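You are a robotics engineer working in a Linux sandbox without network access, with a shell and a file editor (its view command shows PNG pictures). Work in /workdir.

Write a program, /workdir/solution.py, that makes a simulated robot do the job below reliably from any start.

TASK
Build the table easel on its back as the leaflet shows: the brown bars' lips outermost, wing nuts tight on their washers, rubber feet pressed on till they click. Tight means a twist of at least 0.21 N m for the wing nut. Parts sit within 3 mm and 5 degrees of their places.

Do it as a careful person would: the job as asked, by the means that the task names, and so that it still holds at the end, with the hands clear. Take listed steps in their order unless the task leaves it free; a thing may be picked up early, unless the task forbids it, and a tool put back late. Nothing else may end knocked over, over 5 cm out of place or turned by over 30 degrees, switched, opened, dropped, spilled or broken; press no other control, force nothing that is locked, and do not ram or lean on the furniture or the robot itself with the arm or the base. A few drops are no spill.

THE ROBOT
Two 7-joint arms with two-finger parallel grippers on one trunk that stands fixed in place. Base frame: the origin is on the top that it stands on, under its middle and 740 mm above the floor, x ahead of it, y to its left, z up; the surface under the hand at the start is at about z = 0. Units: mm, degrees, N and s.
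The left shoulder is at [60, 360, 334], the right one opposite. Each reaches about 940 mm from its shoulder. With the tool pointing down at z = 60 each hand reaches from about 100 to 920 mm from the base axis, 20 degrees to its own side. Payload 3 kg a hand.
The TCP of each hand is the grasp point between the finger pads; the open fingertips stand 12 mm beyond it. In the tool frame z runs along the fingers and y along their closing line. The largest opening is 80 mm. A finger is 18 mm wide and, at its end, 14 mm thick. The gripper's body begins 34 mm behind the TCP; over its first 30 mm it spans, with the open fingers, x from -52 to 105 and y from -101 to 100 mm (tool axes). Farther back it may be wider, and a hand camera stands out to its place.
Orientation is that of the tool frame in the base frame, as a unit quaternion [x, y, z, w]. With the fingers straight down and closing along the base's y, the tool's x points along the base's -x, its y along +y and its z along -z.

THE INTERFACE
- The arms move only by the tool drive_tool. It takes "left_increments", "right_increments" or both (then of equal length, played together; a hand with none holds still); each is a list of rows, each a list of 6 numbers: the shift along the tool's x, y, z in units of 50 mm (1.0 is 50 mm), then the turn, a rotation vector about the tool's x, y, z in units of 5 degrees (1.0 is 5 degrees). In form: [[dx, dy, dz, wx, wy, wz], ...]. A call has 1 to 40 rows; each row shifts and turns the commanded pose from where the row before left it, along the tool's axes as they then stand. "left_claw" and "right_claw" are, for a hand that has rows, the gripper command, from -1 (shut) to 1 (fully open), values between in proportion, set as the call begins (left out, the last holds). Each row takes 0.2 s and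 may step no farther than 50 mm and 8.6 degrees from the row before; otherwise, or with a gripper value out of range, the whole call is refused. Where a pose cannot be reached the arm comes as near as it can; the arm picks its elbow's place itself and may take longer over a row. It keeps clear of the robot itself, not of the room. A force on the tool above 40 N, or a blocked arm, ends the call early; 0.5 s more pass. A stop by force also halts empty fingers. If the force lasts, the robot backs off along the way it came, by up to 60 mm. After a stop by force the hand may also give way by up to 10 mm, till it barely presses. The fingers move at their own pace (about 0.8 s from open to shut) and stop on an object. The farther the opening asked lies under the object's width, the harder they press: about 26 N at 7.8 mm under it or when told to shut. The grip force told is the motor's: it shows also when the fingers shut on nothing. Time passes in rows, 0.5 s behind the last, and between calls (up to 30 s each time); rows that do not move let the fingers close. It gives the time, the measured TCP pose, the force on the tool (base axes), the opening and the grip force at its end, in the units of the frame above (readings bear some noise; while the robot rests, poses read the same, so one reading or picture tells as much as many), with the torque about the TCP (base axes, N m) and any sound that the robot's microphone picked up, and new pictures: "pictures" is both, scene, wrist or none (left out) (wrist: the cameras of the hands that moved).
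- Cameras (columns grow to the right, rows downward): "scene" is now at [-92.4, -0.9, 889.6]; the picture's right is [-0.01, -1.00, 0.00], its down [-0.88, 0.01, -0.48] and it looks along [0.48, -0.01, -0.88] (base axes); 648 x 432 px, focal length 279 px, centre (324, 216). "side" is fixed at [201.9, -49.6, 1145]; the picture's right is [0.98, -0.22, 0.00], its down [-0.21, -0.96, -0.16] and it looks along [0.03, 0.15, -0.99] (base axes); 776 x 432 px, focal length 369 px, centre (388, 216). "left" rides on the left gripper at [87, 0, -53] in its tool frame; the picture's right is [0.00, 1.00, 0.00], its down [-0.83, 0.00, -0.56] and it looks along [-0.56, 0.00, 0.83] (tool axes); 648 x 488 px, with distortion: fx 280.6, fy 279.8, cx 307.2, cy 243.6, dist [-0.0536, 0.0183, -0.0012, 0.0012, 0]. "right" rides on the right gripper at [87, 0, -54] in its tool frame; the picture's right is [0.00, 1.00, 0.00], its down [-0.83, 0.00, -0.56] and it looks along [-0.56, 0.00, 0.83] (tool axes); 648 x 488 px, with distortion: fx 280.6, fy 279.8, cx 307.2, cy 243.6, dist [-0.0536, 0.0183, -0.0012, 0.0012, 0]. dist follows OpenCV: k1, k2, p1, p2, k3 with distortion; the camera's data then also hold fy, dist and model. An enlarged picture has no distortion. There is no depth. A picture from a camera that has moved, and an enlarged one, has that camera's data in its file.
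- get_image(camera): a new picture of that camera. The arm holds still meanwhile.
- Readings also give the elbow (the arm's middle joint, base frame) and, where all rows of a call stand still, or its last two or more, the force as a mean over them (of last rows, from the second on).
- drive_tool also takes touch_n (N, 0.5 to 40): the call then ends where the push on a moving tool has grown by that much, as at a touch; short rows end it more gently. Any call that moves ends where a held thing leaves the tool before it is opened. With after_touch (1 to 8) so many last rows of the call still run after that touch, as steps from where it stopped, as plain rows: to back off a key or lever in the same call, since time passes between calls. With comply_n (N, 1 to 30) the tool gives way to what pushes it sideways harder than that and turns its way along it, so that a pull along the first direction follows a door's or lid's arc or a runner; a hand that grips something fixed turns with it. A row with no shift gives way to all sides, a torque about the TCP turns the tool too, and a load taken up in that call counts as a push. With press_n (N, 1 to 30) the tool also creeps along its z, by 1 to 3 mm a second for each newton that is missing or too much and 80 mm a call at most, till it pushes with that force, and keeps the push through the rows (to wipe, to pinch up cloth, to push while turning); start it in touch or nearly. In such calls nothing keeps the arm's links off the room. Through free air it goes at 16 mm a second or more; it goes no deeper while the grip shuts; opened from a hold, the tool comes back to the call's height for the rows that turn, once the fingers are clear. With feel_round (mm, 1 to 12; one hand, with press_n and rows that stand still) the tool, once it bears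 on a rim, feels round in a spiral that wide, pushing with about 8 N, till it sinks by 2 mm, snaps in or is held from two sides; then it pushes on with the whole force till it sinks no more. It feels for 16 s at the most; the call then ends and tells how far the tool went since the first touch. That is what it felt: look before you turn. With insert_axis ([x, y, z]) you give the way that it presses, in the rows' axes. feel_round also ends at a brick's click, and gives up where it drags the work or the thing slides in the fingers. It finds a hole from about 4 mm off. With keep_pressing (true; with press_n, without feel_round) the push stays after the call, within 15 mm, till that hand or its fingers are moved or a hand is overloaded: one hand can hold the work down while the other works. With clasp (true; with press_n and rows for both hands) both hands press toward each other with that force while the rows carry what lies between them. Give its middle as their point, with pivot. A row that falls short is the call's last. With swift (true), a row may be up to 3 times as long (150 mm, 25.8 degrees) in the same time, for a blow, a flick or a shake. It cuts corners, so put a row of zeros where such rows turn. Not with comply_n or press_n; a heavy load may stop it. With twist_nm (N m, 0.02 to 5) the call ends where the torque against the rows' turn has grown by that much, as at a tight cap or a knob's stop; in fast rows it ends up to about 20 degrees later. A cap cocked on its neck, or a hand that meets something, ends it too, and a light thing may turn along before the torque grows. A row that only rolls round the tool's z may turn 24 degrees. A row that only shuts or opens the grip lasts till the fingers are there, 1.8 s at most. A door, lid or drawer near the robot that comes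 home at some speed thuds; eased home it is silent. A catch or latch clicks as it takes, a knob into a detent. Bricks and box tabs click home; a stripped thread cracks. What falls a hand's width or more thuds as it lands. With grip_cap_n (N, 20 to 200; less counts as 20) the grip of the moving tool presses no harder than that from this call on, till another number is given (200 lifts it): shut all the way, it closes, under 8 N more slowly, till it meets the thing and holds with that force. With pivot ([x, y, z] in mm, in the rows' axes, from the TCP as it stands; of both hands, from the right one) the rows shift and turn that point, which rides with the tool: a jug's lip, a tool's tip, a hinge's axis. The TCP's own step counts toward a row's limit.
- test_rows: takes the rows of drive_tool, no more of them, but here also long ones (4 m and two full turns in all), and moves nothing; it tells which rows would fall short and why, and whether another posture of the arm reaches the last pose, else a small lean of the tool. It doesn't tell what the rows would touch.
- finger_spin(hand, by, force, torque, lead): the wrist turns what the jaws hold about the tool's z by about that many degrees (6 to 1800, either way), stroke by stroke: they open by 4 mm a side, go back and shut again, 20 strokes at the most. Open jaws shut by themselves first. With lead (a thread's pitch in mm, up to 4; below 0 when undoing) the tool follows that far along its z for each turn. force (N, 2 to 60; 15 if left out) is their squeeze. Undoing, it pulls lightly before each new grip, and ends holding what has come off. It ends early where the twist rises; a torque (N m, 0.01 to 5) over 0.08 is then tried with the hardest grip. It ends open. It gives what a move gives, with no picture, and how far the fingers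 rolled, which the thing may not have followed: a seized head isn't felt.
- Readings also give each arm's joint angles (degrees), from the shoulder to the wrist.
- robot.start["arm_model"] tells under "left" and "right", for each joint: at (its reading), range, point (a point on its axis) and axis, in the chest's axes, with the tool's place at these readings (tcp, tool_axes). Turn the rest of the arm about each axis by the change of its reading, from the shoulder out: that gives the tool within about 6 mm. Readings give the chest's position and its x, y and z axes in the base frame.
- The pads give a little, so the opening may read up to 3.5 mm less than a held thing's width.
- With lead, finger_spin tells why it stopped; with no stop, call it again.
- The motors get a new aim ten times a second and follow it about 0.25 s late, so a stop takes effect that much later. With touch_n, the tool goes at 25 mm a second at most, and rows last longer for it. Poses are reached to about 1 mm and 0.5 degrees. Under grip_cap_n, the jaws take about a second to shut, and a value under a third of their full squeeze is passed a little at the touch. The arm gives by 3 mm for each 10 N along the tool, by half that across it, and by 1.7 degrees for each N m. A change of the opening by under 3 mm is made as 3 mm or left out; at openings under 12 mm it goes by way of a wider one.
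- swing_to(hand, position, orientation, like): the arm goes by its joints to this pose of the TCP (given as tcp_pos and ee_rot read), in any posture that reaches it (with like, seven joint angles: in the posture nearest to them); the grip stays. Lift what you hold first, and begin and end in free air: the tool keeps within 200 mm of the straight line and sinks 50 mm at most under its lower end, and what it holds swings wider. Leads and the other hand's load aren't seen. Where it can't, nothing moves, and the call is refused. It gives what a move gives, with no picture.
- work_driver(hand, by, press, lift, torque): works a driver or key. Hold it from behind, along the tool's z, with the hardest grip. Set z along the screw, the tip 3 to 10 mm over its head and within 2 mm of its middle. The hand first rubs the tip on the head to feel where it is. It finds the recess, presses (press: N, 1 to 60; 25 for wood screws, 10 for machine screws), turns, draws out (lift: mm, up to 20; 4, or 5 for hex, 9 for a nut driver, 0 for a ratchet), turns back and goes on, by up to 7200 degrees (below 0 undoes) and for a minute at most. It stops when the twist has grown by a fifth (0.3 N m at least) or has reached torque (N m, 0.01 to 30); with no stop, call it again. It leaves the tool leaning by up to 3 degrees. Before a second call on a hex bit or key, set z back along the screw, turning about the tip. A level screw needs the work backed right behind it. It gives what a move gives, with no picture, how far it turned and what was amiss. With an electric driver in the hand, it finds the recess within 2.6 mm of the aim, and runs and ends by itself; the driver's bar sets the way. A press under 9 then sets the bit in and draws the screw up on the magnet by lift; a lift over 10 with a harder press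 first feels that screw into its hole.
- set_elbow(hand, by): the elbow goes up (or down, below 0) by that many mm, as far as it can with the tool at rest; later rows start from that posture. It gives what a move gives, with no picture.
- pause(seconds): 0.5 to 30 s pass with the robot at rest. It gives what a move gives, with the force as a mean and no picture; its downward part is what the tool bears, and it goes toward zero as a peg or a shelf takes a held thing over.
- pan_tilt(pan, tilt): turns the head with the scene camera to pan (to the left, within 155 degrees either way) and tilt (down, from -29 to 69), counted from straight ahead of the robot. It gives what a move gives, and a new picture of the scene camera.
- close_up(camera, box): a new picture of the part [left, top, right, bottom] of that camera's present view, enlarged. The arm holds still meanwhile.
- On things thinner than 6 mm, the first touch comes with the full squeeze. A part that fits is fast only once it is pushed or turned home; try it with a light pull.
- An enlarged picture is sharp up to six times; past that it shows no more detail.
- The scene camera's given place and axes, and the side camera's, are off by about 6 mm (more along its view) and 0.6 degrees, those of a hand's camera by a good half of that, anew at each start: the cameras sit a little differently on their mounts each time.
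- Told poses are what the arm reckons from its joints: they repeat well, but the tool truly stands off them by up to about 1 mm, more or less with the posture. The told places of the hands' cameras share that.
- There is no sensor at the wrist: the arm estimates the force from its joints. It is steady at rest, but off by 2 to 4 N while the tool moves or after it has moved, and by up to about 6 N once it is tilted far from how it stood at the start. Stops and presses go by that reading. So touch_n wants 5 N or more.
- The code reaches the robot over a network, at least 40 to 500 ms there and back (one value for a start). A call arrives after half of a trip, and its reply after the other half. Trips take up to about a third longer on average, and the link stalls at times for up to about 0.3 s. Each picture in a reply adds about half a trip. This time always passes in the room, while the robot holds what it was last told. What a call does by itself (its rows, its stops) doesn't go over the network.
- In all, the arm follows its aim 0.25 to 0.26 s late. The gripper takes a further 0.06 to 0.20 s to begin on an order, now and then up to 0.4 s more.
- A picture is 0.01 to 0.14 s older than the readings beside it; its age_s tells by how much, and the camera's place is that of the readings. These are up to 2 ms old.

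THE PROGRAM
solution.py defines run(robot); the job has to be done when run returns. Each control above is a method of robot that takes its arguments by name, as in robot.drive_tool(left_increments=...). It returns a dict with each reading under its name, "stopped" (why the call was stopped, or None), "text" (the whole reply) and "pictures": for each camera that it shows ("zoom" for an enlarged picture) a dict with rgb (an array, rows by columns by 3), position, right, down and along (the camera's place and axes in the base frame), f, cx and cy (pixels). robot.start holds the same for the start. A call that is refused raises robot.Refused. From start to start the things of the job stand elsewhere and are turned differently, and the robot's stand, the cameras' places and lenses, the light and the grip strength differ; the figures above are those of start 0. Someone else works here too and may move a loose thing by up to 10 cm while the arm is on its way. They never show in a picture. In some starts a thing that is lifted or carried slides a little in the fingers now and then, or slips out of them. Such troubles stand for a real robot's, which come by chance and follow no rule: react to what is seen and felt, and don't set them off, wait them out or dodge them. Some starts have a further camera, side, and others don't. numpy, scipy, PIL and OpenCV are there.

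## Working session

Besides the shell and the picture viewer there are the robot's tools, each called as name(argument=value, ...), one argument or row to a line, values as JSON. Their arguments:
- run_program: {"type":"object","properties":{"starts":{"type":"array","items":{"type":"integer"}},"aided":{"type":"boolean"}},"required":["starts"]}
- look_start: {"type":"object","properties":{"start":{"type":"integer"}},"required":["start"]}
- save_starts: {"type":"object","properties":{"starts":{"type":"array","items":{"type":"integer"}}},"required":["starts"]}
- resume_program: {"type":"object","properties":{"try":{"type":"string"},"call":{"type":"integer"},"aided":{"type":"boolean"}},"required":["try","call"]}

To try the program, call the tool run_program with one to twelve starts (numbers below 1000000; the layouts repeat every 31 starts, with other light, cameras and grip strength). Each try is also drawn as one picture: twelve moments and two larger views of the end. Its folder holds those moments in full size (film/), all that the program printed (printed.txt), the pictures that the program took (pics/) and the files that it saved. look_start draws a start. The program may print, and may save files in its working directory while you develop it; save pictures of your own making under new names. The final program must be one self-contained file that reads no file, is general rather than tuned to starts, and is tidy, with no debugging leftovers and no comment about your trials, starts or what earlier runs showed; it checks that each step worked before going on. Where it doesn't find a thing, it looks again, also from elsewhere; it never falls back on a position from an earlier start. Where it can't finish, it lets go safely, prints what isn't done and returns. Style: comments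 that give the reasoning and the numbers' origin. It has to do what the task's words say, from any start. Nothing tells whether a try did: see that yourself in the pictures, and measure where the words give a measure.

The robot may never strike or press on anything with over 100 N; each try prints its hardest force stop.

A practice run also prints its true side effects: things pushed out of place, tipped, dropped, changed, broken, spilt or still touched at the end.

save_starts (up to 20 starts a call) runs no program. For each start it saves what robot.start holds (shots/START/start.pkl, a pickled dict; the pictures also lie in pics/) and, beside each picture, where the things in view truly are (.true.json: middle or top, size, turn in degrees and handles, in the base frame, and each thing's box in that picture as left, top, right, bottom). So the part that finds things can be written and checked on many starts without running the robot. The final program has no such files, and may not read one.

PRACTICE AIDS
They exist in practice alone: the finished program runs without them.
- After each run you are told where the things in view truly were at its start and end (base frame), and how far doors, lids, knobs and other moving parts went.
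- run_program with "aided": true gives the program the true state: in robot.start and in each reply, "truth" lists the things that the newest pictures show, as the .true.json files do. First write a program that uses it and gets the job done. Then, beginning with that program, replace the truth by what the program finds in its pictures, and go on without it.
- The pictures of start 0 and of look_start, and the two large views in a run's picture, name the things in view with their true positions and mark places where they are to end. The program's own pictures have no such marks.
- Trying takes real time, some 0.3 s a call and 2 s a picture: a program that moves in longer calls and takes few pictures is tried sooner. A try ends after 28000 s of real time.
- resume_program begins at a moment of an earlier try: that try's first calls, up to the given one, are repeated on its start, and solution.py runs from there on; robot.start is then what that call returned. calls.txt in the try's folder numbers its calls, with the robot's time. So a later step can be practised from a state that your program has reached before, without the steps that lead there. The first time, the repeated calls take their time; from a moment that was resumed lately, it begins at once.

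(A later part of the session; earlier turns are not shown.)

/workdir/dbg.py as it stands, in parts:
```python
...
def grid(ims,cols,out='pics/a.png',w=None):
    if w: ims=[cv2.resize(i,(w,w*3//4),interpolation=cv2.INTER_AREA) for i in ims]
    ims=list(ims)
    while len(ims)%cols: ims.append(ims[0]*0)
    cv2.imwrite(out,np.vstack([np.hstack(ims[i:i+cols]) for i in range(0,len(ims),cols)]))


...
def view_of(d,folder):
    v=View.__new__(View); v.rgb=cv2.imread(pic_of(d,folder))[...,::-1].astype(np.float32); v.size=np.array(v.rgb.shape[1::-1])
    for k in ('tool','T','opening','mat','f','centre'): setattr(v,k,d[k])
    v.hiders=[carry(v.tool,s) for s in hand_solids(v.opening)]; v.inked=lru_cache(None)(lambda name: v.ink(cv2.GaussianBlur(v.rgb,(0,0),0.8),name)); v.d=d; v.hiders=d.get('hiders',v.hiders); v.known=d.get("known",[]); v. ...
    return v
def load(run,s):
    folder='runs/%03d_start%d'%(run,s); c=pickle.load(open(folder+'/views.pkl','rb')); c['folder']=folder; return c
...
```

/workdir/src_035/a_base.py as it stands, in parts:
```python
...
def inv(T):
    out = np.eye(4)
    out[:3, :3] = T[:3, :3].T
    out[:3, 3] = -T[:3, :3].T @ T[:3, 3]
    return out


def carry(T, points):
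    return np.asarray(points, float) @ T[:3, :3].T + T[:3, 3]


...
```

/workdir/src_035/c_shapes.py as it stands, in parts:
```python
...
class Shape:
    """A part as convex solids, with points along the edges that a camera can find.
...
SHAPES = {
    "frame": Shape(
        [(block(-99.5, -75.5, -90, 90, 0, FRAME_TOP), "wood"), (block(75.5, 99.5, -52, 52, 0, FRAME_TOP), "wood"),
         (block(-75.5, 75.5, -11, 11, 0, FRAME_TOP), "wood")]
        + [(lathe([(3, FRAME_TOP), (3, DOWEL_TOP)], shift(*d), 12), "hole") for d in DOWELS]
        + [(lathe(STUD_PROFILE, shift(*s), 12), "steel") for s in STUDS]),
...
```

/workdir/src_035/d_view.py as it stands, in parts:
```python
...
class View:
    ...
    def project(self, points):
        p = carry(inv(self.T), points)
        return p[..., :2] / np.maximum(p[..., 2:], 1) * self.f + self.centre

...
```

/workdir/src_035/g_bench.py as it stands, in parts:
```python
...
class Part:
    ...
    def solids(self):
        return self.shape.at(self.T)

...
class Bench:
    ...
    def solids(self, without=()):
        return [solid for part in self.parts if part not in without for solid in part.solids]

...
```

```bash
cd /workdir; grep -ih "heard" runs/035*/spy.txt | grep -o "heard[^/]*" | sed 's/[0-9.]//g' | sort | uniq -c; cat > t43.py <<'E'
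from dbg import *
import sys
ims=[]
for s in (227,221,225,228,218,231,245,232):
    c=load(35,s)
    for d in c['views']:
        if d['name']=='in hand' and d['kind']=='foot':
            v=view_of(d,c['folder']); h=inv(d['tool'])@d['T0']
            sq=min((d['opening']+1.2)/18,1); sh=Shape([(SHAPES['foot'].solids[0]*(2-sq,sq,1),'black')])
            im=cv2.resize(np.clip(v.rgb*1.8,0,255).astype(np.uint8)[...,::-1].copy(),None,fx=1,fy=1)
            P=v.project(carry(d['T0'],sh.corners)); cv2.polylines(im,[cv2.convexHull(P.astype(np.int32))],True,(0,0,255),1)
            cv2.putText(im,'%d %d %.2f o%.1f t%d'%(s,d['n'],d['score'],d['opening'],np.degrees(np.arcsin(inv(h)[2,0]))),(8,28),0,.9,(0,255,255),2); ims.append(im)
grid(ims[:20],5,w=380)
E
python t43.py
```

```text
     13 heard: snap
      6 heard: snap 
      3 heard: thud 
```

View /workdir/pics/a.png

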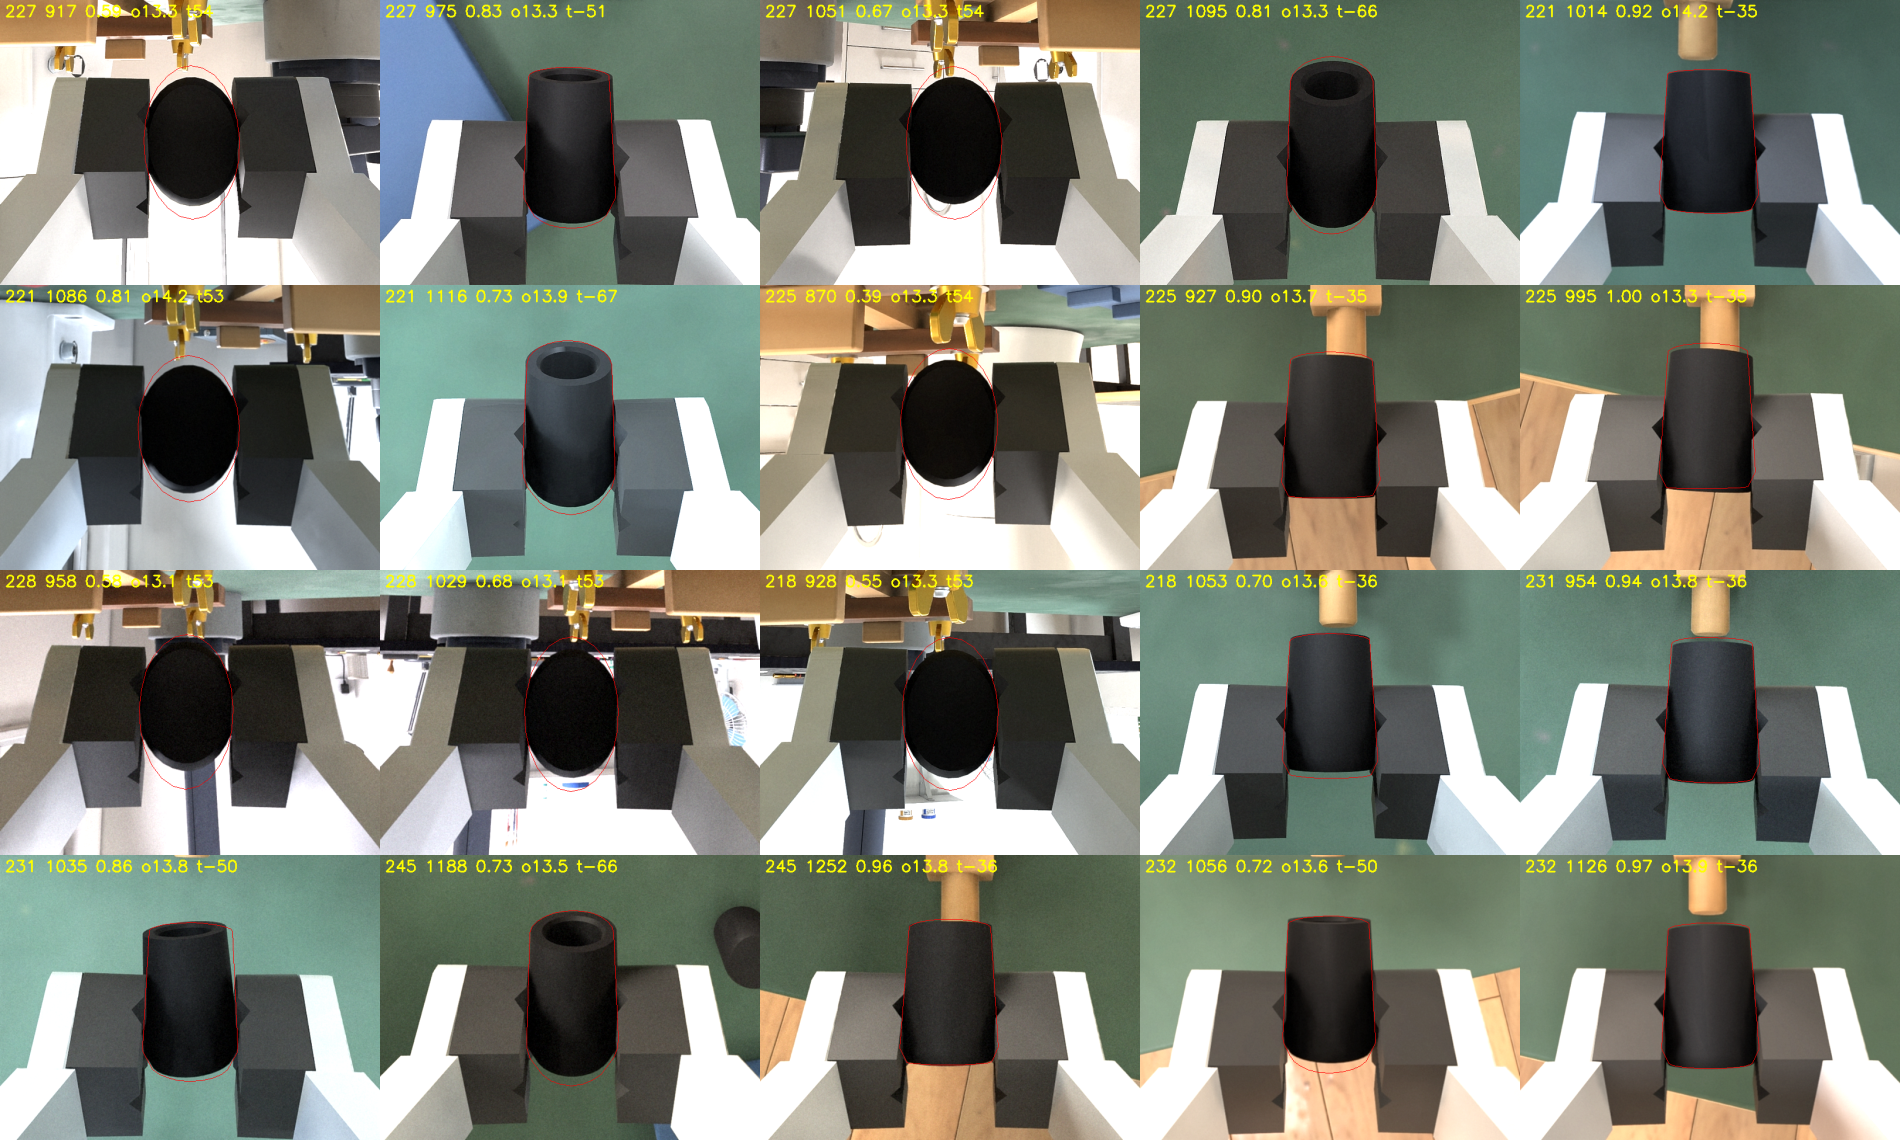

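```bash
cd /workdir; grep -i "heard: thud" runs/035*/spy.txt | cut -c1-130; echo; ./lg 035 221 405 470 130; ./sp 035 221 412 426 190; echo; ./lg 035 232 130 250 130
```

```text
runs/035_start221/spy.txt:756 1203.4 swing_to {'hand': 'right', 'position': [310.98, -758.27, 99.79], 'orientation': [0.51, 0.86, 
runs/035_start221/spy.txt:796 1257.8 drive_tool {'right_increments': '30x'} | r p[345.6, -215.6, 87.2] F[0.8, -0.5, -0.9] M[0.02, 
runs/035_start225/spy.txt:62 105.3 drive_tool {'right_increments': '34x'} | r p[277.3, 71.5, 160.4] F[-1.6, 1.7, -1.7] M[-0.19, -0

424 547 TROUBLE the left arm found no way
424 547 STEP nut 1
424 547 fetch nut 1 right [285.03 -450.02 8.85] costs 3.6 0.2 1.0
431 563 seen ['nut'] [285 -450 9] 15 nut 0.81 0 [285.16 -450.83 -0] 0
435 568 grip 11.9 8.5 15.5 [0.24 -1.27 0]
440 579 in hand nut [0.73 0.18 -0.23 -1.27 -0.49 0.49] 0.85
441 579 stud [-0.01 1.03] 0.78
444 583 depth 1.39 4.39
445 585 depth 1.69 4.39
446 602 felt [3.57 -4.61 2.99]
447 602 in hand nut [0.6 1.04 0.27 -0.03 19.55 4.98] 0.67
451 607 on stud nut 1 [0.98 -1.62 0.69 0 0 -4.03] 0.61
451 607 STEP tightening nut 1
456 617 locate frame 0.13 [-8.63 -2.57 0]
456 617 seen ['frame'] [464 79 32] 15 frame 0.67 0 [460.96 67.87 0] 0
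456 617 TROUBLE the frame had been moved
457 619 STEP tightening nut 1
462 622 locate frame 0.63 [0.22 -0.14 0]
465 627 grip 19.5 15 22 [0.46 -0.46 -0.3]
470 635 on stud nut 1 [-0.21 -1.54 0.35 0 0 -8.22] 0.82
412 525.2 test_rows {left: 10x} | l pNone FNone MNone oNone q[] every row is in reach
413 533.5 {left: 36x} | l p[329.4,590,399.9] F[0.5,0.1,-1.6] M[0,-0.02,-0.13] o31.4 q[28,-45,-53,128,-24,101,30] 
414 533.5 test_rows {left: 2x} | l pNone FNone MNone oNone q[] every row is in reach
415 535.2 swing_to {hand: left,position: [394.58,507.65,409.05],orientation: [-0.07,0.98,-0.03,-0.19],like: [40.48,-34.63,-50.04,124.61,-20.94,101.98,9.45]} | l p[394.9,507.5,409.5] F[1.6,0.
416 536.7 swing_to {hand: left,position: [437.2,402.43,409.83],orientation: [0.2,0.95,-0,-0.22],like: [52.66,-24.65,-47.37,120.92,-17.58,102.55,-11.31]} | l p[437.5,402.6,409.9] F[1,0.7,-0.6
417 539.2 swing_to {hand: left,position: [560.15,208.08,432.5],orientation: [0.6,0.79,0.1,-0.11],like: [59.17,-2.1,-36.34,104.79,-15.01,86.44,-48.88]} | l p[559.7,208.8,432.5] F[-0.1,-0.1,-1
418 541.1 swing_to {hand: left,position: [580.04,-61.19,371.26],orientation: [0.9,0.4,0.17,-0.05],like: [64.64,20.79,-24.57,88.77,-12.02,70.08,-86.66]} | l p[579.5,-60.5,371.2] F[-1.4,-1.7,-
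419 543.6 swing_to {hand: left,position: [471.42,-306.52,234.51],orientation: [0.98,-0.09,0.17,-0],like: [70.11,43.69,-12.81,72.76,-9.03,53.72,-124.44]} | l p[471.8,-305.8,234.5] F[-0.8,-0.4
420 swing_to {hand: left,position: [285.03,-450.02,76],orientation: [0.85,-0.51,0.15,0.09],like: [75.58,66.59,-1.04,56.74,-6.04,37.36,-162.21]} REFUSED it found no way there; nothing moved
421 545.8 swing_to {hand: left,position: [415.93,-175.65,99.94],orientation: [0.9,-0.32,0.05,-0.28],like: [70.31,44.4,-8.66,87.95,-22.38,68.55,-144.24]} | l p[416.5,-175.4,100.2] F[-3.7,-1.2
422 swing_to {hand: left,position: [285.03,-450.02,76],orientation: [0.85,-0.51,0.15,0.09],like: [75.58,66.59,-1.04,56.74,-6.04,37.36,-162.21]} REFUSED it found no way there; nothing moved
423 547.3 swing_to {hand: left,position: [459.47,-287.16,99.91],orientation: [0.86,-0.38,0.23,-0.24],like: [74.53,57.35,-13.25,69.72,-33.36,58.24,-140.95]} | l p[459.7,-287.2,99.6] F[-2.5,-0
424 swing_to {hand: left,position: [285.03,-450.02,76],orientation: [0.85,-0.51,0.15,0.09],like: [75.58,66.59,-1.04,56.74,-6.04,37.36,-162.21]} REFUSED it found no way there; nothing moved
425 547.3 test_rows {left: 10x} | l pNone FNone MNone oNone q[] every row is in reach
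426 555.3 {left: 34x} | l p[332.6,591.5,396.7] F[1.9,0.4,-2.2] M[-0.07,0.21,-0.07] o31.4 q[14,-34,-45,129,-17,96,20] 

130 150 locate leg 0.79 [8.89 0.04 0]
134 154 grip 17.2 14.5 21.5 [0.59 -0.26 0.35]
136 156 in hand leg [-3.88 -0.09 -0.26 -0.17 -0.65 0.02] 0.89
141 162 in hand leg [0.17 0.02 -2.12 0.22 -3.95 0.04] 0.61
141 162 locate frame 0.52 [-0.37 -3.23 0]
146 168 begun -0.27 0
148 169 in hand leg [-0.05 0.07 -0.32 0.01 -0.37 -0.01] 0.62
151 172 in hand leg [0.13 0.05 -0.01 0.24 -0.05 0.02] 0.62
151 172 locate frame 0.50 [0.12 -0.45 -0]
156 179 begun -0.04 1.4
158 180 in hand leg [0.08 0.02 -0.14 0.12 -0.45 -0.05] 0.62
161 183 in hand leg [-0.06 -0 0.02 0.08 0.02 0.04] 0.61
161 183 locate frame 0.48 [-0.26 -0.13 0]
166 189 begun -0.32 2.4
168 190 in hand leg [-0.12 0.09 -0.3 0.19 -0.64 -0.02] 0.70
171 193 in hand leg [0.07 -0.05 0.02 0.03 0.01 0.02] 0.68
171 193 locate frame 0.42 [-0.28 -0.68 0]
176 200 begun -0.47 1.8
178 201 in hand leg [0.28 0.05 -0.16 0.28 -0.55 -0.05] 0.64
179 203 TROUBLE the first leg would not go over its pins
185 212 set down leg [0.53 -0.4 -0.39]
189 216 locate leg 0.88 [6.29 -0.72 0]
189 216 STEP first leg
189 216 move frame right [475 -280 0] -149.99 
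196 235 locate frame 0.84 [0.98 5.17 0]
200 239 grip 21.8 18.5 25.5 [0.99 0.6 0.4]
202 241 in hand frame [-0.37 0.04 0.37 -0.02 0.11 0.43] 0.75
208 250 set down frame [-0.83 -0.58 0.14]
212 255 locate frame 0.86 [-1.21 -0.09 -0]
212 255 fetch first leg right [297.39 236.55 6] costs 0.4 0.2 0.0
217 261 locate leg 0.69 [-6.32 0.56 0]
217 261 seen ['leg'] [297 237 6] 15 leg 0.75 0 [316.56 237.06 0] 0
221 267 grip 0.0 14.5 21.5 [-0.26 -0.83 -1.4]
221 267 TROUBLE the fingers did not close on the part as they should
231 282 seen ['leg'] [306 283 10] 76 leg 0.74 0 [329.72 285.34 0] 0
232 282 seen ['nut'] [356 123 10] 16 nut 0.89 0 [355.68 124.53 0] 0
238 286 seen ['leg'] [305 284 10] 75 leg 0.84 0 [329.94 284.86 0] 0
239 286 seen ['foot'] [301 660 10] 15 foot 0.41 87 [313.8 657.8 8.05] 175
240 286 STEP first leg
240 286 fetch first leg right [304.44 285.42 6] costs 0.4 0.4 0.0
247 301 locate leg 0.77 [3.55 -0.35 0]
```

```bash
cd /workdir && wc -l src/*.py && cat src/a_base.py src/b_arm.py src/c_shapes.py
```

```text
   116 src/a_base.py
   148 src/b_arm.py
   130 src/c_shapes.py
   374 src/d_view.py
   134 src/e_space.py
   394 src/f_move.py
   292 src/g_bench.py
   361 src/h_grasp.py
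   480 src/i_steps.py
   276 src/j_job.py
  2705 total
import itertools
from collections import namedtuple
from contextlib import suppress
from functools import lru_cache

import cv2
import numpy as np
from scipy import ndimage
from scipy.optimize import least_squares
from scipy.spatial import ConvexHull
from scipy.spatial.transform import Rotation

HANDS = ("left", "right")
OTHER = {"left": "right", "right": "left"}


class Trouble(Exception):
    """A step did not work. point, if given, is where things may no longer lie as they did."""

    def __init__(self, reason, point=None):
        super().__init__(reason)
        self.point = point


class Stuck(Trouble):
    """An arm did not get to where it was sent."""


# ---------------------------------------------------------------- poses
# A pose is a 4 x 4 matrix; lengths are in mm and angles in degrees.

def shift(x=0.0, y=0.0, z=0.0):
    T = np.eye(4)
    T[:3, 3] = x, y, z
    return T


def turn(axis, angle):
    i, j = {"x": (1, 2), "y": (2, 0), "z": (0, 1)}[axis]
    c, s = np.cos(np.radians(angle)), np.sin(np.radians(angle))
    T = np.eye(4)
    T[i, i], T[i, j], T[j, i], T[j, j] = c, -s, s, c
    return T


def twist(v):
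    """The pose for a shift v[:3] and a rotation vector v[3:]."""
    T = shift(*v[:3])
    T[:3, :3] = Rotation.from_rotvec(v[3:], degrees=True).as_matrix()
    return T


def untwist(T):
    return np.r_[T[:3, 3], Rotation.from_matrix(T[:3, :3]).as_rotvec(degrees=True)]


def inv(T):
    out = np.eye(4)
    out[:3, :3] = T[:3, :3].T
    out[:3, 3] = -T[:3, :3].T @ T[:3, 3]
    return out


def carry(T, points):
    return np.asarray(points, float) @ T[:3, :3].T + T[:3, 3]


def flat(x, y, z=0.0, yaw=0.0):
    return shift(x, y, z) @ turn("z", yaw)


def heading(v):
    return np.degrees(np.arctan2(v[1], v[0]))


def wrap(angle):
    return (angle + 180) % 360 - 180


def norm(v):
    return np.linalg.norm(v, axis=-1)


def down(point, yaw, tilt=0.0):
    """Tool pose with the fingers down and the camera's side toward yaw; tilt raises that side."""
    return flat(*point, yaw) @ turn("x", 180) @ turn("y", tilt)


def raised(T, by):
    return shift(z=by) @ T


def at_least(T, z):
    return raised(T, max(0, z - T[2, 3]))


def lean(T):
    """How far T's z axis is from upright."""
    return np.degrees(np.arccos(np.clip(T[2, 2], -1, 1)))


def roll_of(T):
    """How far T is turned from upright about its own x."""
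    return np.degrees(np.arctan2(T[2, 1], T[2, 2]))


def between(A, B, step, angle):
    """Poses on the straight way from A to B, B included, no farther apart than step and angle."""
    way, spin = B[:3, 3] - A[:3, 3], untwist(inv(A) @ B)[3:]
    count = max(1, int(np.ceil(max(norm(way) / step, norm(spin) / angle) - 1e-6)))
    shares = np.arange(1, count + 1)[:, None] / count
    poses = np.tile(A, (count, 1, 1))
    poses[:, :3, :3] = A[:3, :3] @ Rotation.from_rotvec(shares * spin, degrees=True).as_matrix()
    poses[:, :3, 3] += shares * way
    return list(poses)


# ---------------------------------------------------------------- the arms
# Link lengths and joint ranges are those of robot.start["arm_model"], put in Denavit-Hartenberg
# form (a, d, alpha). A joint reading r stands for the angle SIGN * r + ZERO.

SHOULDER = {"left": np.array([60.0, 360, 334]), "right": np.array([60.0, -360, 334])}
SIGN = {"left": np.array([-1, 1, -1, -1, -1, -1, -1]), "right": np.array([1, 1, 1, -1, 1, -1, 1])}
ZERO = {"left": np.array([0, 0, 0, 0, 0, 180, -45]), "right": np.array([0, 0, 0, 0, 0, 180, 45])}
LINKS = np.array([turn("x", alpha) @ shift(a, 0, d) for a, d, alpha in [
    (0, 0, 0), (0, 0, -90), (0, 316, 90), (82.5, 0, 90), (-82.5, 384, -90), (0, 0, 90), (88, 0, 90)]])
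TOOL = {"left": flat(0, 0, 207, -135), "right": flat(0, 0, 207, 135)}
RANGE = np.array([[-164, 164], [-99, 99], [-164, 164], [-174, -6], [-164, 164], [1, 213], [-164, 164]])

# Balls (x, y, z, radius) that fill the seven links and the hand, each in its own frame.
BALLS = [
    [(0, -70, 0, 58), (0, -30, 0, 60), (0, 0, -70, 60), (0, 0, -120, 60), (0, 0, -170, 60)],
    [(0, 0, 30, 60), (0, 0, 70, 58), (0, -70, 0, 58), (0, -120, 0, 58), (0, -170, 0, 58)],
    [(0, 0, -60, 55), (0, 0, -100, 60), (80, 55, 0, 55), (80, 20, 0, 55)],
    [(0, 0, 20, 55), (0, 0, 55, 55), (-80, 95, 0, 58), (-80, 60, 0, 55)],
    [(0, 0, -260, 56), (0, 0, -220, 55), (0, 50, -180, 42), (0, 80, -130, 30), (0, 88, -80, 30), (0, 35, 0, 50), (0, 78, 0, 50)],
    [(0, 0, 5, 50), (86, 35, 0, 47), (86, -10, 0, 47)],
    [(0, 0, 70, 46), (35, 35, 82, 30), (55, 55, 84, 25)],
    [(0, y, z, 24) for y in (-80, -48, -16, 16, 48, 80) for z in (-54, -86)]
    + [(88, 0, -63, 21), (55, 0, -80, 14), (-40, 0, -62, 23)],
]
BALL_LINK = np.array([i for i, link in enumerate(BALLS) for _ in link])
BALL_AT = np.array([ball for link in BALLS for ball in link], float)
# What never moves: the two arms' plinths, and the camera's post between them with its clamp.
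# To the touch, and to test_rows, a plinth is a drum that is wider than it looks.
DRUM_RADIUS, DRUM_TOP = 100, 160
PLINTHS = np.array([(60 + x, side + y, z, r) for side in (360, -360) for x, y, z, r in [
    (0, 0, 35, 74), (-60, 45, 20, 60), (-60, -45, 20, 60), (-70, 0, 65, 62)]], float)
POST = np.array([(0, 0, 25, 48), (0, 0, 70, 42), (40, 0, 110, 30), (-5, 0, 115, 36), (-70, 0, 120, 38)]
                + [(-10 - 0.25 * rise, 0, 150 + rise, 26) for rise in range(0, 760, 38)], float)


def link_frames(hand, q):
    """Frames of the seven links and of the tool for the postures q: (n, 8, 4, 4)."""
    q = np.radians(np.atleast_2d(q))
    joints = np.zeros(q.shape + (4, 4))
    joints[..., 0, 0] = joints[..., 1, 1] = np.cos(q)
    joints[..., 1, 0] = np.sin(q)
    joints[..., 0, 1] = -joints[..., 1, 0]
    joints[..., 2, 2] = joints[..., 3, 3] = 1
    steps, frames = LINKS @ joints, np.empty((len(q), 8, 4, 4))
    T = shift(*SHOULDER[hand])
    for i in range(7):
        T = frames[:, i] = T @ steps[:, i]
    frames[:, 7] = T @ TOOL[hand]
    return frames


def solve_arm(hand, T):
    """All postures that reach T, in closed form for every third degree of the last joint.

    The last joint fixes the wrist centre, whose distance from the shoulder gives the elbow's bend;
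    the forearm lies square to the sixth axis (two ways), and the shoulder follows (two ways).
    """
    def dot(a, b):
        return (a * b).sum(-1, keepdims=True)

    x7, y7, z7, centre = (T @ inv(TOOL[hand]))[:3].T
    q7 = np.radians(np.repeat(np.arange(-162, 163, 3.0), 4))[:, None]
    wrist_way = np.resize([1, 1, -1, -1], len(q7))[:, None]
    shoulder_way = np.resize([1, -1], len(q7))[:, None]
    x6, z6 = np.cos(q7) * x7 - np.sin(q7) * y7, np.sin(q7) * x7 + np.cos(q7) * y7
    reach = centre - 88 * x6 - SHOULDER[hand]
    upper, fore, offset = 316, 384, 82.5
    a, b = upper * fore - offset ** 2, offset * (upper + fore)
    with np.errstate(invalid="ignore", divide="ignore"):
        spare = dot(reach, reach) - upper ** 2 - fore ** 2 - 2 * offset ** 2
        q4 = -np.arccos(spare / 2 / np.hypot(a, b)) - np.arctan2(b, a)
        s, c = np.sin(q4), np.cos(q4)
        across, along = upper * s + offset * c - offset, upper * c - offset * s + fore
        u, v = dot(x6, reach), -dot(z7, reach)
        q6 = np.arctan2(u, v) + wrist_way * np.arccos(along / np.hypot(u, v))
        z5, x5 = np.sin(q6) * x6 - np.cos(q6) * z7, np.cos(q6) * x6 + np.sin(q6) * z7
        x4 = (reach - along * z5) / across
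        q5 = np.arctan2(dot(x4, z6), dot(x4, x5))
        z3, x3 = s * x4 + c * z5, c * x4 - s * z5
        q2 = shoulder_way * np.arccos(z3[:, 2:])
        q1 = np.arctan2(shoulder_way * z3[:, 1:2], shoulder_way * z3[:, :1])
        x2 = np.c_[np.cos(q2) * np.cos(q1), np.cos(q2) * np.sin(q1), -np.sin(q2)]
        q3 = np.arctan2(dot(x3, np.c_[-np.sin(q1), np.cos(q1), 0 * q1]), dot(x3, x2))
        q = np.degrees(np.c_[q1, q2, q3, q4, q5, q6, q7])
        q[:, 5] = (q[:, 5] + 70) % 360 - 70
    return q[((q >= RANGE[:, 0]) & (q <= RANGE[:, 1])).all(1)]


def glide(hand, q, poses):
    """The postures that rows through these poses lead to: the arm moves its joints the least it can."""
    path = [np.array(q, float)]
    frames = link_frames(hand, q)[0]
    for T in [T for A, B in zip([frames[7]] + list(poses), poses) for T in between(A, B, 25, 8)]:
        for _ in range(6):
            axes, arms = frames[:7, :3, 2], frames[7, :3, 3] - frames[:7, :3, 3]
            J = np.r_[np.cross(axes, arms).T / 200, axes.T]     # 200 mm weigh as much as a radian
            R = T[:3, :3] @ frames[7, :3, :3].T
            miss = np.r_[(T[:3, 3] - frames[7, :3, 3]) / 200, (R - R.T)[[2, 0, 1], [1, 2, 0]] / 2]
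            step = np.degrees(J.T @ np.linalg.solve(J @ J.T + 1e-3 * np.eye(6), miss))
            path.append(path[-1] + step / max(1, abs(step).max() / 10))
            frames = link_frames(hand, path[-1])[0]
            if abs(step).max() < 10 and norm(J @ np.radians(step) - miss) < 0.005:
                break
        else:
            path.append(RANGE[:, 1] + 1.0)      # by a singular posture the joints would race; that counts as out of range
        if ((path[-1] < RANGE[:, 0]) | (path[-1] > RANGE[:, 1])).any():
            break


def awkwardness(q):
    """0 for a plain elbow-up posture; grows with twisted links, a long reach and near the joints' ends."""
    room = np.minimum(q - RANGE[:, 0], RANGE[:, 1] - q)
    wanted = np.array([20, 12, 20, 11, 20, 15, 15])
    return (6 * (np.maximum(0, 1 - room / wanted) ** 2).sum(-1) + (np.maximum(0, q[..., 3] + 95) / 25) ** 2
            + (q[..., 2] / 50) ** 2 + (q[..., 4] / 70) ** 2 + (q[..., 0] / 130) ** 2)


def shakiness(q):
    """A further cost for fine work near singular postures, where the joints race and the tool strays by some mm."""
    frames = link_frames("left", q)
    axes = frames[:, :7, :3, 2]
    J = np.concatenate([np.cross(axes, frames[:, 7:, :3, 3] - frames[:, :7, :3, 3]) / 200, axes], -1)
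    return (np.maximum(0, 0.16 - np.linalg.svd(J, compute_uv=False)[:, -1]) / 0.025) ** 2


def arm_balls(frames):
    """The centres (n, m, 3) of an arm's balls."""
    F = frames[:, BALL_LINK]
    return (F[..., :3, :3] @ BALL_AT[:, :3, None])[..., 0] + F[..., :3, 3]


def off_drums(points):
    beside = np.hypot(points[..., 0] - 60, abs(points[..., 1]) - 360) - DRUM_RADIUS
    return np.where(points[..., 2] > DRUM_TOP, np.hypot(np.maximum(beside, 0), points[..., 2] - DRUM_TOP), beside)


def arms_apart(hand, path, beside):
    """Least distance between an arm in any of these postures and the other in the posture beside."""
    return gap(arm_balls(link_frames(hand, path)), BALL_AT[:, 3], arm_balls(link_frames(OTHER[hand], beside)), BALL_AT[:, 3]).min()


def gap(a, ra, b, rb):
    """Least distance between two sets of balls, for each posture."""
    squares = (a * a).sum(-1)[..., None] + (b * b).sum(-1)[..., None, :] - 2 * a @ np.swapaxes(b, -1, -2)
    return (np.sqrt(np.maximum(squares, 0)) - ra[:, None] - rb).min((-2, -1))


# ---------------------------------------------------------------- the parts
# Sizes are those of the kit, measured in the hand cameras' pictures. Every part has z up and its
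# origin on its underside, midway between its holes.

class Shape:
    """A part as convex solids, with points along the edges that a camera can find.

    solids: (corners, ink), with no ink for mere bulk; rings: (pose, radius, ink within), rims that
    face along the pose's z.
    """

    def __init__(self, solids, rings=()):
        self.solids = [np.array(corners, float) for corners, _ in solids]
        self.inks = [ink for _, ink in solids]
        self.colour = self.inks[0]
        self.corners = np.vstack(self.solids)
        self.middle = (self.corners.min(0) + self.corners.max(0)) / 2
        self.radius = norm(self.corners - self.middle).max()
        self.holes = np.array([T[:3, 3] for T, _, ink in rings if ink == "hole"])
        self.slender = np.ptp(self.corners[:, 0]) > 4 * np.ptp(self.corners[:, 1])
        self.faces, rows = [], []
        for index, corners in enumerate(self.solids):
            hull = ConvexHull(corners)
            self.faces.append(np.unique(hull.equations.round(5), axis=0))
            normal = hull.equations[:, :3]
            for i, j in [(i, j) for i, near in enumerate(hull.neighbors) for j in near if i < j]:
                if self.inks[index] and normal[i] @ normal[j] < 0.9999:
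                    a, b = corners[np.intersect1d(hull.simplices[i], hull.simplices[j])]
                    count = int(min(norm(b - a) / 2, 5) + norm(b - a) / 12 + 0.6)
                    lower, upper = sorted((normal[i], normal[j]), key=lambda face: face[2])
                    rows += [(a + (b - a) * (k + 0.5) / count, (b - a) / norm(b - a), upper, lower,
                              index, self.inks[index]) for k in range(count)]
        for (T, radius, ink), angle in itertools.product(rings, range(0, 360, 15)):
            out, along, up = (T @ turn("z", angle))[:3, :3].T
            rows.append((T[:3, 3] + radius * out, along, up, -out, -1, ink))
        self.point, self.along, self.face_a, self.face_b, self.solid, self.ink = map(np.array, zip(*rows))
        self.brim = (self.face_a[:, 2] > 0.99) & (abs(self.face_b[:, 2]) < 0.01) & (self.ink == "wood")
        self.cloud = np.vstack([self.point, self.corners])

    def at(self, T):
        return [carry(T, solid) for solid in self.solids]

    def resting(self, T=np.eye(4)):
        """The pose in which the part, turned by T, rests on z = 0 with its middle over the origin."""
        return shift(*-carry(T, self.middle)[:2], -carry(T, self.corners)[:, 2].min()) @ T


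def block(x0, x1, y0, y1, z0, z1):
    return list(itertools.product((x0, x1), (y0, y1), (z0, z1)))


def lathe(profile, T=np.eye(4), sides=24):
    """Corners of a round solid about T's z axis; profile lists (radius, height)."""
    angles = np.arange(sides) * 2 * np.pi / sides
    return carry(T, [(r * np.cos(a), r * np.sin(a), z) for r, z in profile for a in angles])


FRAME_TOP, PLY = 14.0, 12.0                 # thickness of the frame, and of the sticks and bars
STUD_TOP, DOWEL_TOP = 50.0, 22.0
BAR_TOP = FRAME_TOP + 2 * PLY
DOWELS = np.array([(-87.5, 0), (87.5, 0)])  # the frame's x runs from the long cross bar to the short one
STUDS = np.array([(-87.5, 75), (-87.5, -75), (87.5, 37), (87.5, -37)])
LEG_SPAN = norm(STUDS[2] - STUDS[0])
PEG_ROOT, PEG_TIP = -LEG_SPAN / 2 - 55, -LEG_SPAN / 2 - 69
WASHER_THICK, NUT_BOSS, FOOT_LONG = 1.6, 8.0, 20.0
BOARD_TOP, PERCH_TOP = 9.0, 17.0
PERCHES = np.array([(x, -48, PERCH_TOP) for x in (-78, -26, 26, 78)])       # where the washers lie on the board
STUD_PROFILE = [(3, 39), (3, STUD_TOP - 1.3), (2, STUD_TOP)]


def drilled(solids, span):
    return Shape(solids, [(shift(side * span / 2, 0, PLY), 3.55, "hole") for side in (1, -1)])


def lipped(half, span, lip_half, lip_top):
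    """A brown bar; its pale lip stands along the edge at +y."""
    return drilled([(block(-half, half, -12, 12, 0, PLY), "wood"),
                    (block(-lip_half, lip_half, 4, 12, PLY, lip_top), "pale")], span)


def wing(side):
    outline = [(5, 1.6), (11, 4), (16.1, 10.3), (15.2, 16), (13.6, 17.7), (9.2, 17.7), (4.7, 8)]
    return [(side * x, y, z) for x, z in outline for y in (-1.5, 1.5)]


SHAPES = {
    "frame": Shape(
        [(block(-99.5, -75.5, -90, 90, 0, FRAME_TOP), "wood"), (block(75.5, 99.5, -52, 52, 0, FRAME_TOP), "wood"),
         (block(-75.5, 75.5, -11, 11, 0, FRAME_TOP), "wood")]
        + [(lathe([(3, FRAME_TOP), (3, DOWEL_TOP)], shift(*d), 12), "hole") for d in DOWELS]
        + [(lathe(STUD_PROFILE, shift(*s), 12), "steel") for s in STUDS]),
    "mast": drilled([(block(-102.5, 162.5, -10, 10, 0, PLY) + block(177.5, 177.5, -5, 5, 0, PLY)[:4], "wood")], 175),
    "leg": drilled([(block(PEG_ROOT, LEG_SPAN / 2 + 18, -9, 9, 0, PLY), "wood"),
                    (lathe([(5, PEG_TIP), (5, PEG_ROOT)], shift(z=PLY / 2) @ turn("y", 90), 16), "wood")], LEG_SPAN),
    "ledge": lipped(92, 150, 45, 32),
    "bar": lipped(54, 74, 12, 24),
    # A washer's flank mirrors what it lies on, so only its top face shows.
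    "washer": Shape([(lathe([(9, WASHER_THICK - 0.05), (9, WASHER_THICK)]), "grey"), (lathe([(4, 0), (4, 1)], sides=4), None)],
                    [(shift(z=WASHER_THICK), 3.3, "rim")]),
    "nut": Shape([(lathe([(6.9, 0), (5.6, NUT_BOSS)]), "brass"), (wing(1), "brass"), (wing(-1), "brass")],
                 [(shift(z=NUT_BOSS), 3.15, "rim")]),
    "foot": Shape([(lathe([(8, 0), (9, FOOT_LONG - 2), (7.7, FOOT_LONG)]), "black")]),     # its mouth is at z = 0
    "board": Shape([(block(-100, 100, -70, 70, 0, BOARD_TOP), "board")]
                   + [(block(x - 5, x + 5, y - 13, y + 13, BOARD_TOP, z), None) for x, y, z in PERCHES]),
    "stud": Shape([(lathe(STUD_PROFILE, sides=16), "steel")], [(shift(z=STUD_TOP), 2, "rim")]),
}
STICKS = ("mast", "leg", "ledge", "bar")
WOOD = ("frame",) + STICKS
SMALL = ("washer", "nut", "foot")
KIT = {"frame": 1, "board": 1, "mast": 1, "leg": 2, "ledge": 1, "bar": 1, "washer": 4, "nut": 4, "foot": 2}
# The ways in which a loose part can lie, the plain one first.
RESTS = {**dict.fromkeys(("frame", "board", "washer"), [np.eye(4)]),
         **dict.fromkeys(("mast", "leg"), [np.eye(4), turn("x", 90)]),
         "ledge": [turn("x", roll) for roll in (0, -90, 90, 129)], "bar": [turn("x", roll) for roll in (0, -90, 90, 143)],
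         "nut": [np.eye(4), turn("x", 114), turn("y", 47)],
         "foot": [np.eye(4), turn("y", 87), turn("y", 180)]}
TENT = np.array(block(0, 193, -210, 210, 0, 0)[::2] + [(130, y, 265) for y in (-210, 210)])    # a leaflet, stood up


def hand_solids(opening):
    """The pads, the fingers' shanks and the hand's body in the tool frame, a little oversize."""
    solids = [block(-20, 20, -102, 102, -100, -33)]
    for side in (1, -1):
        inner = opening / 2 - 0.4
        pad = block(-9.6, 9.6, inner, inner + 15, -7.5, 12.5)
        shank = block(-9.6, 9.6, inner + 6, inner + 15.5, -7, -6) + block(-11.5, 11.5, inner + 10, inner + 27, -36, -22)
        solids += [np.array(pad) * (1, side, 1), np.array(shank) * (1, side, 1)]
    return [np.array(solid, float) for solid in solids]
```

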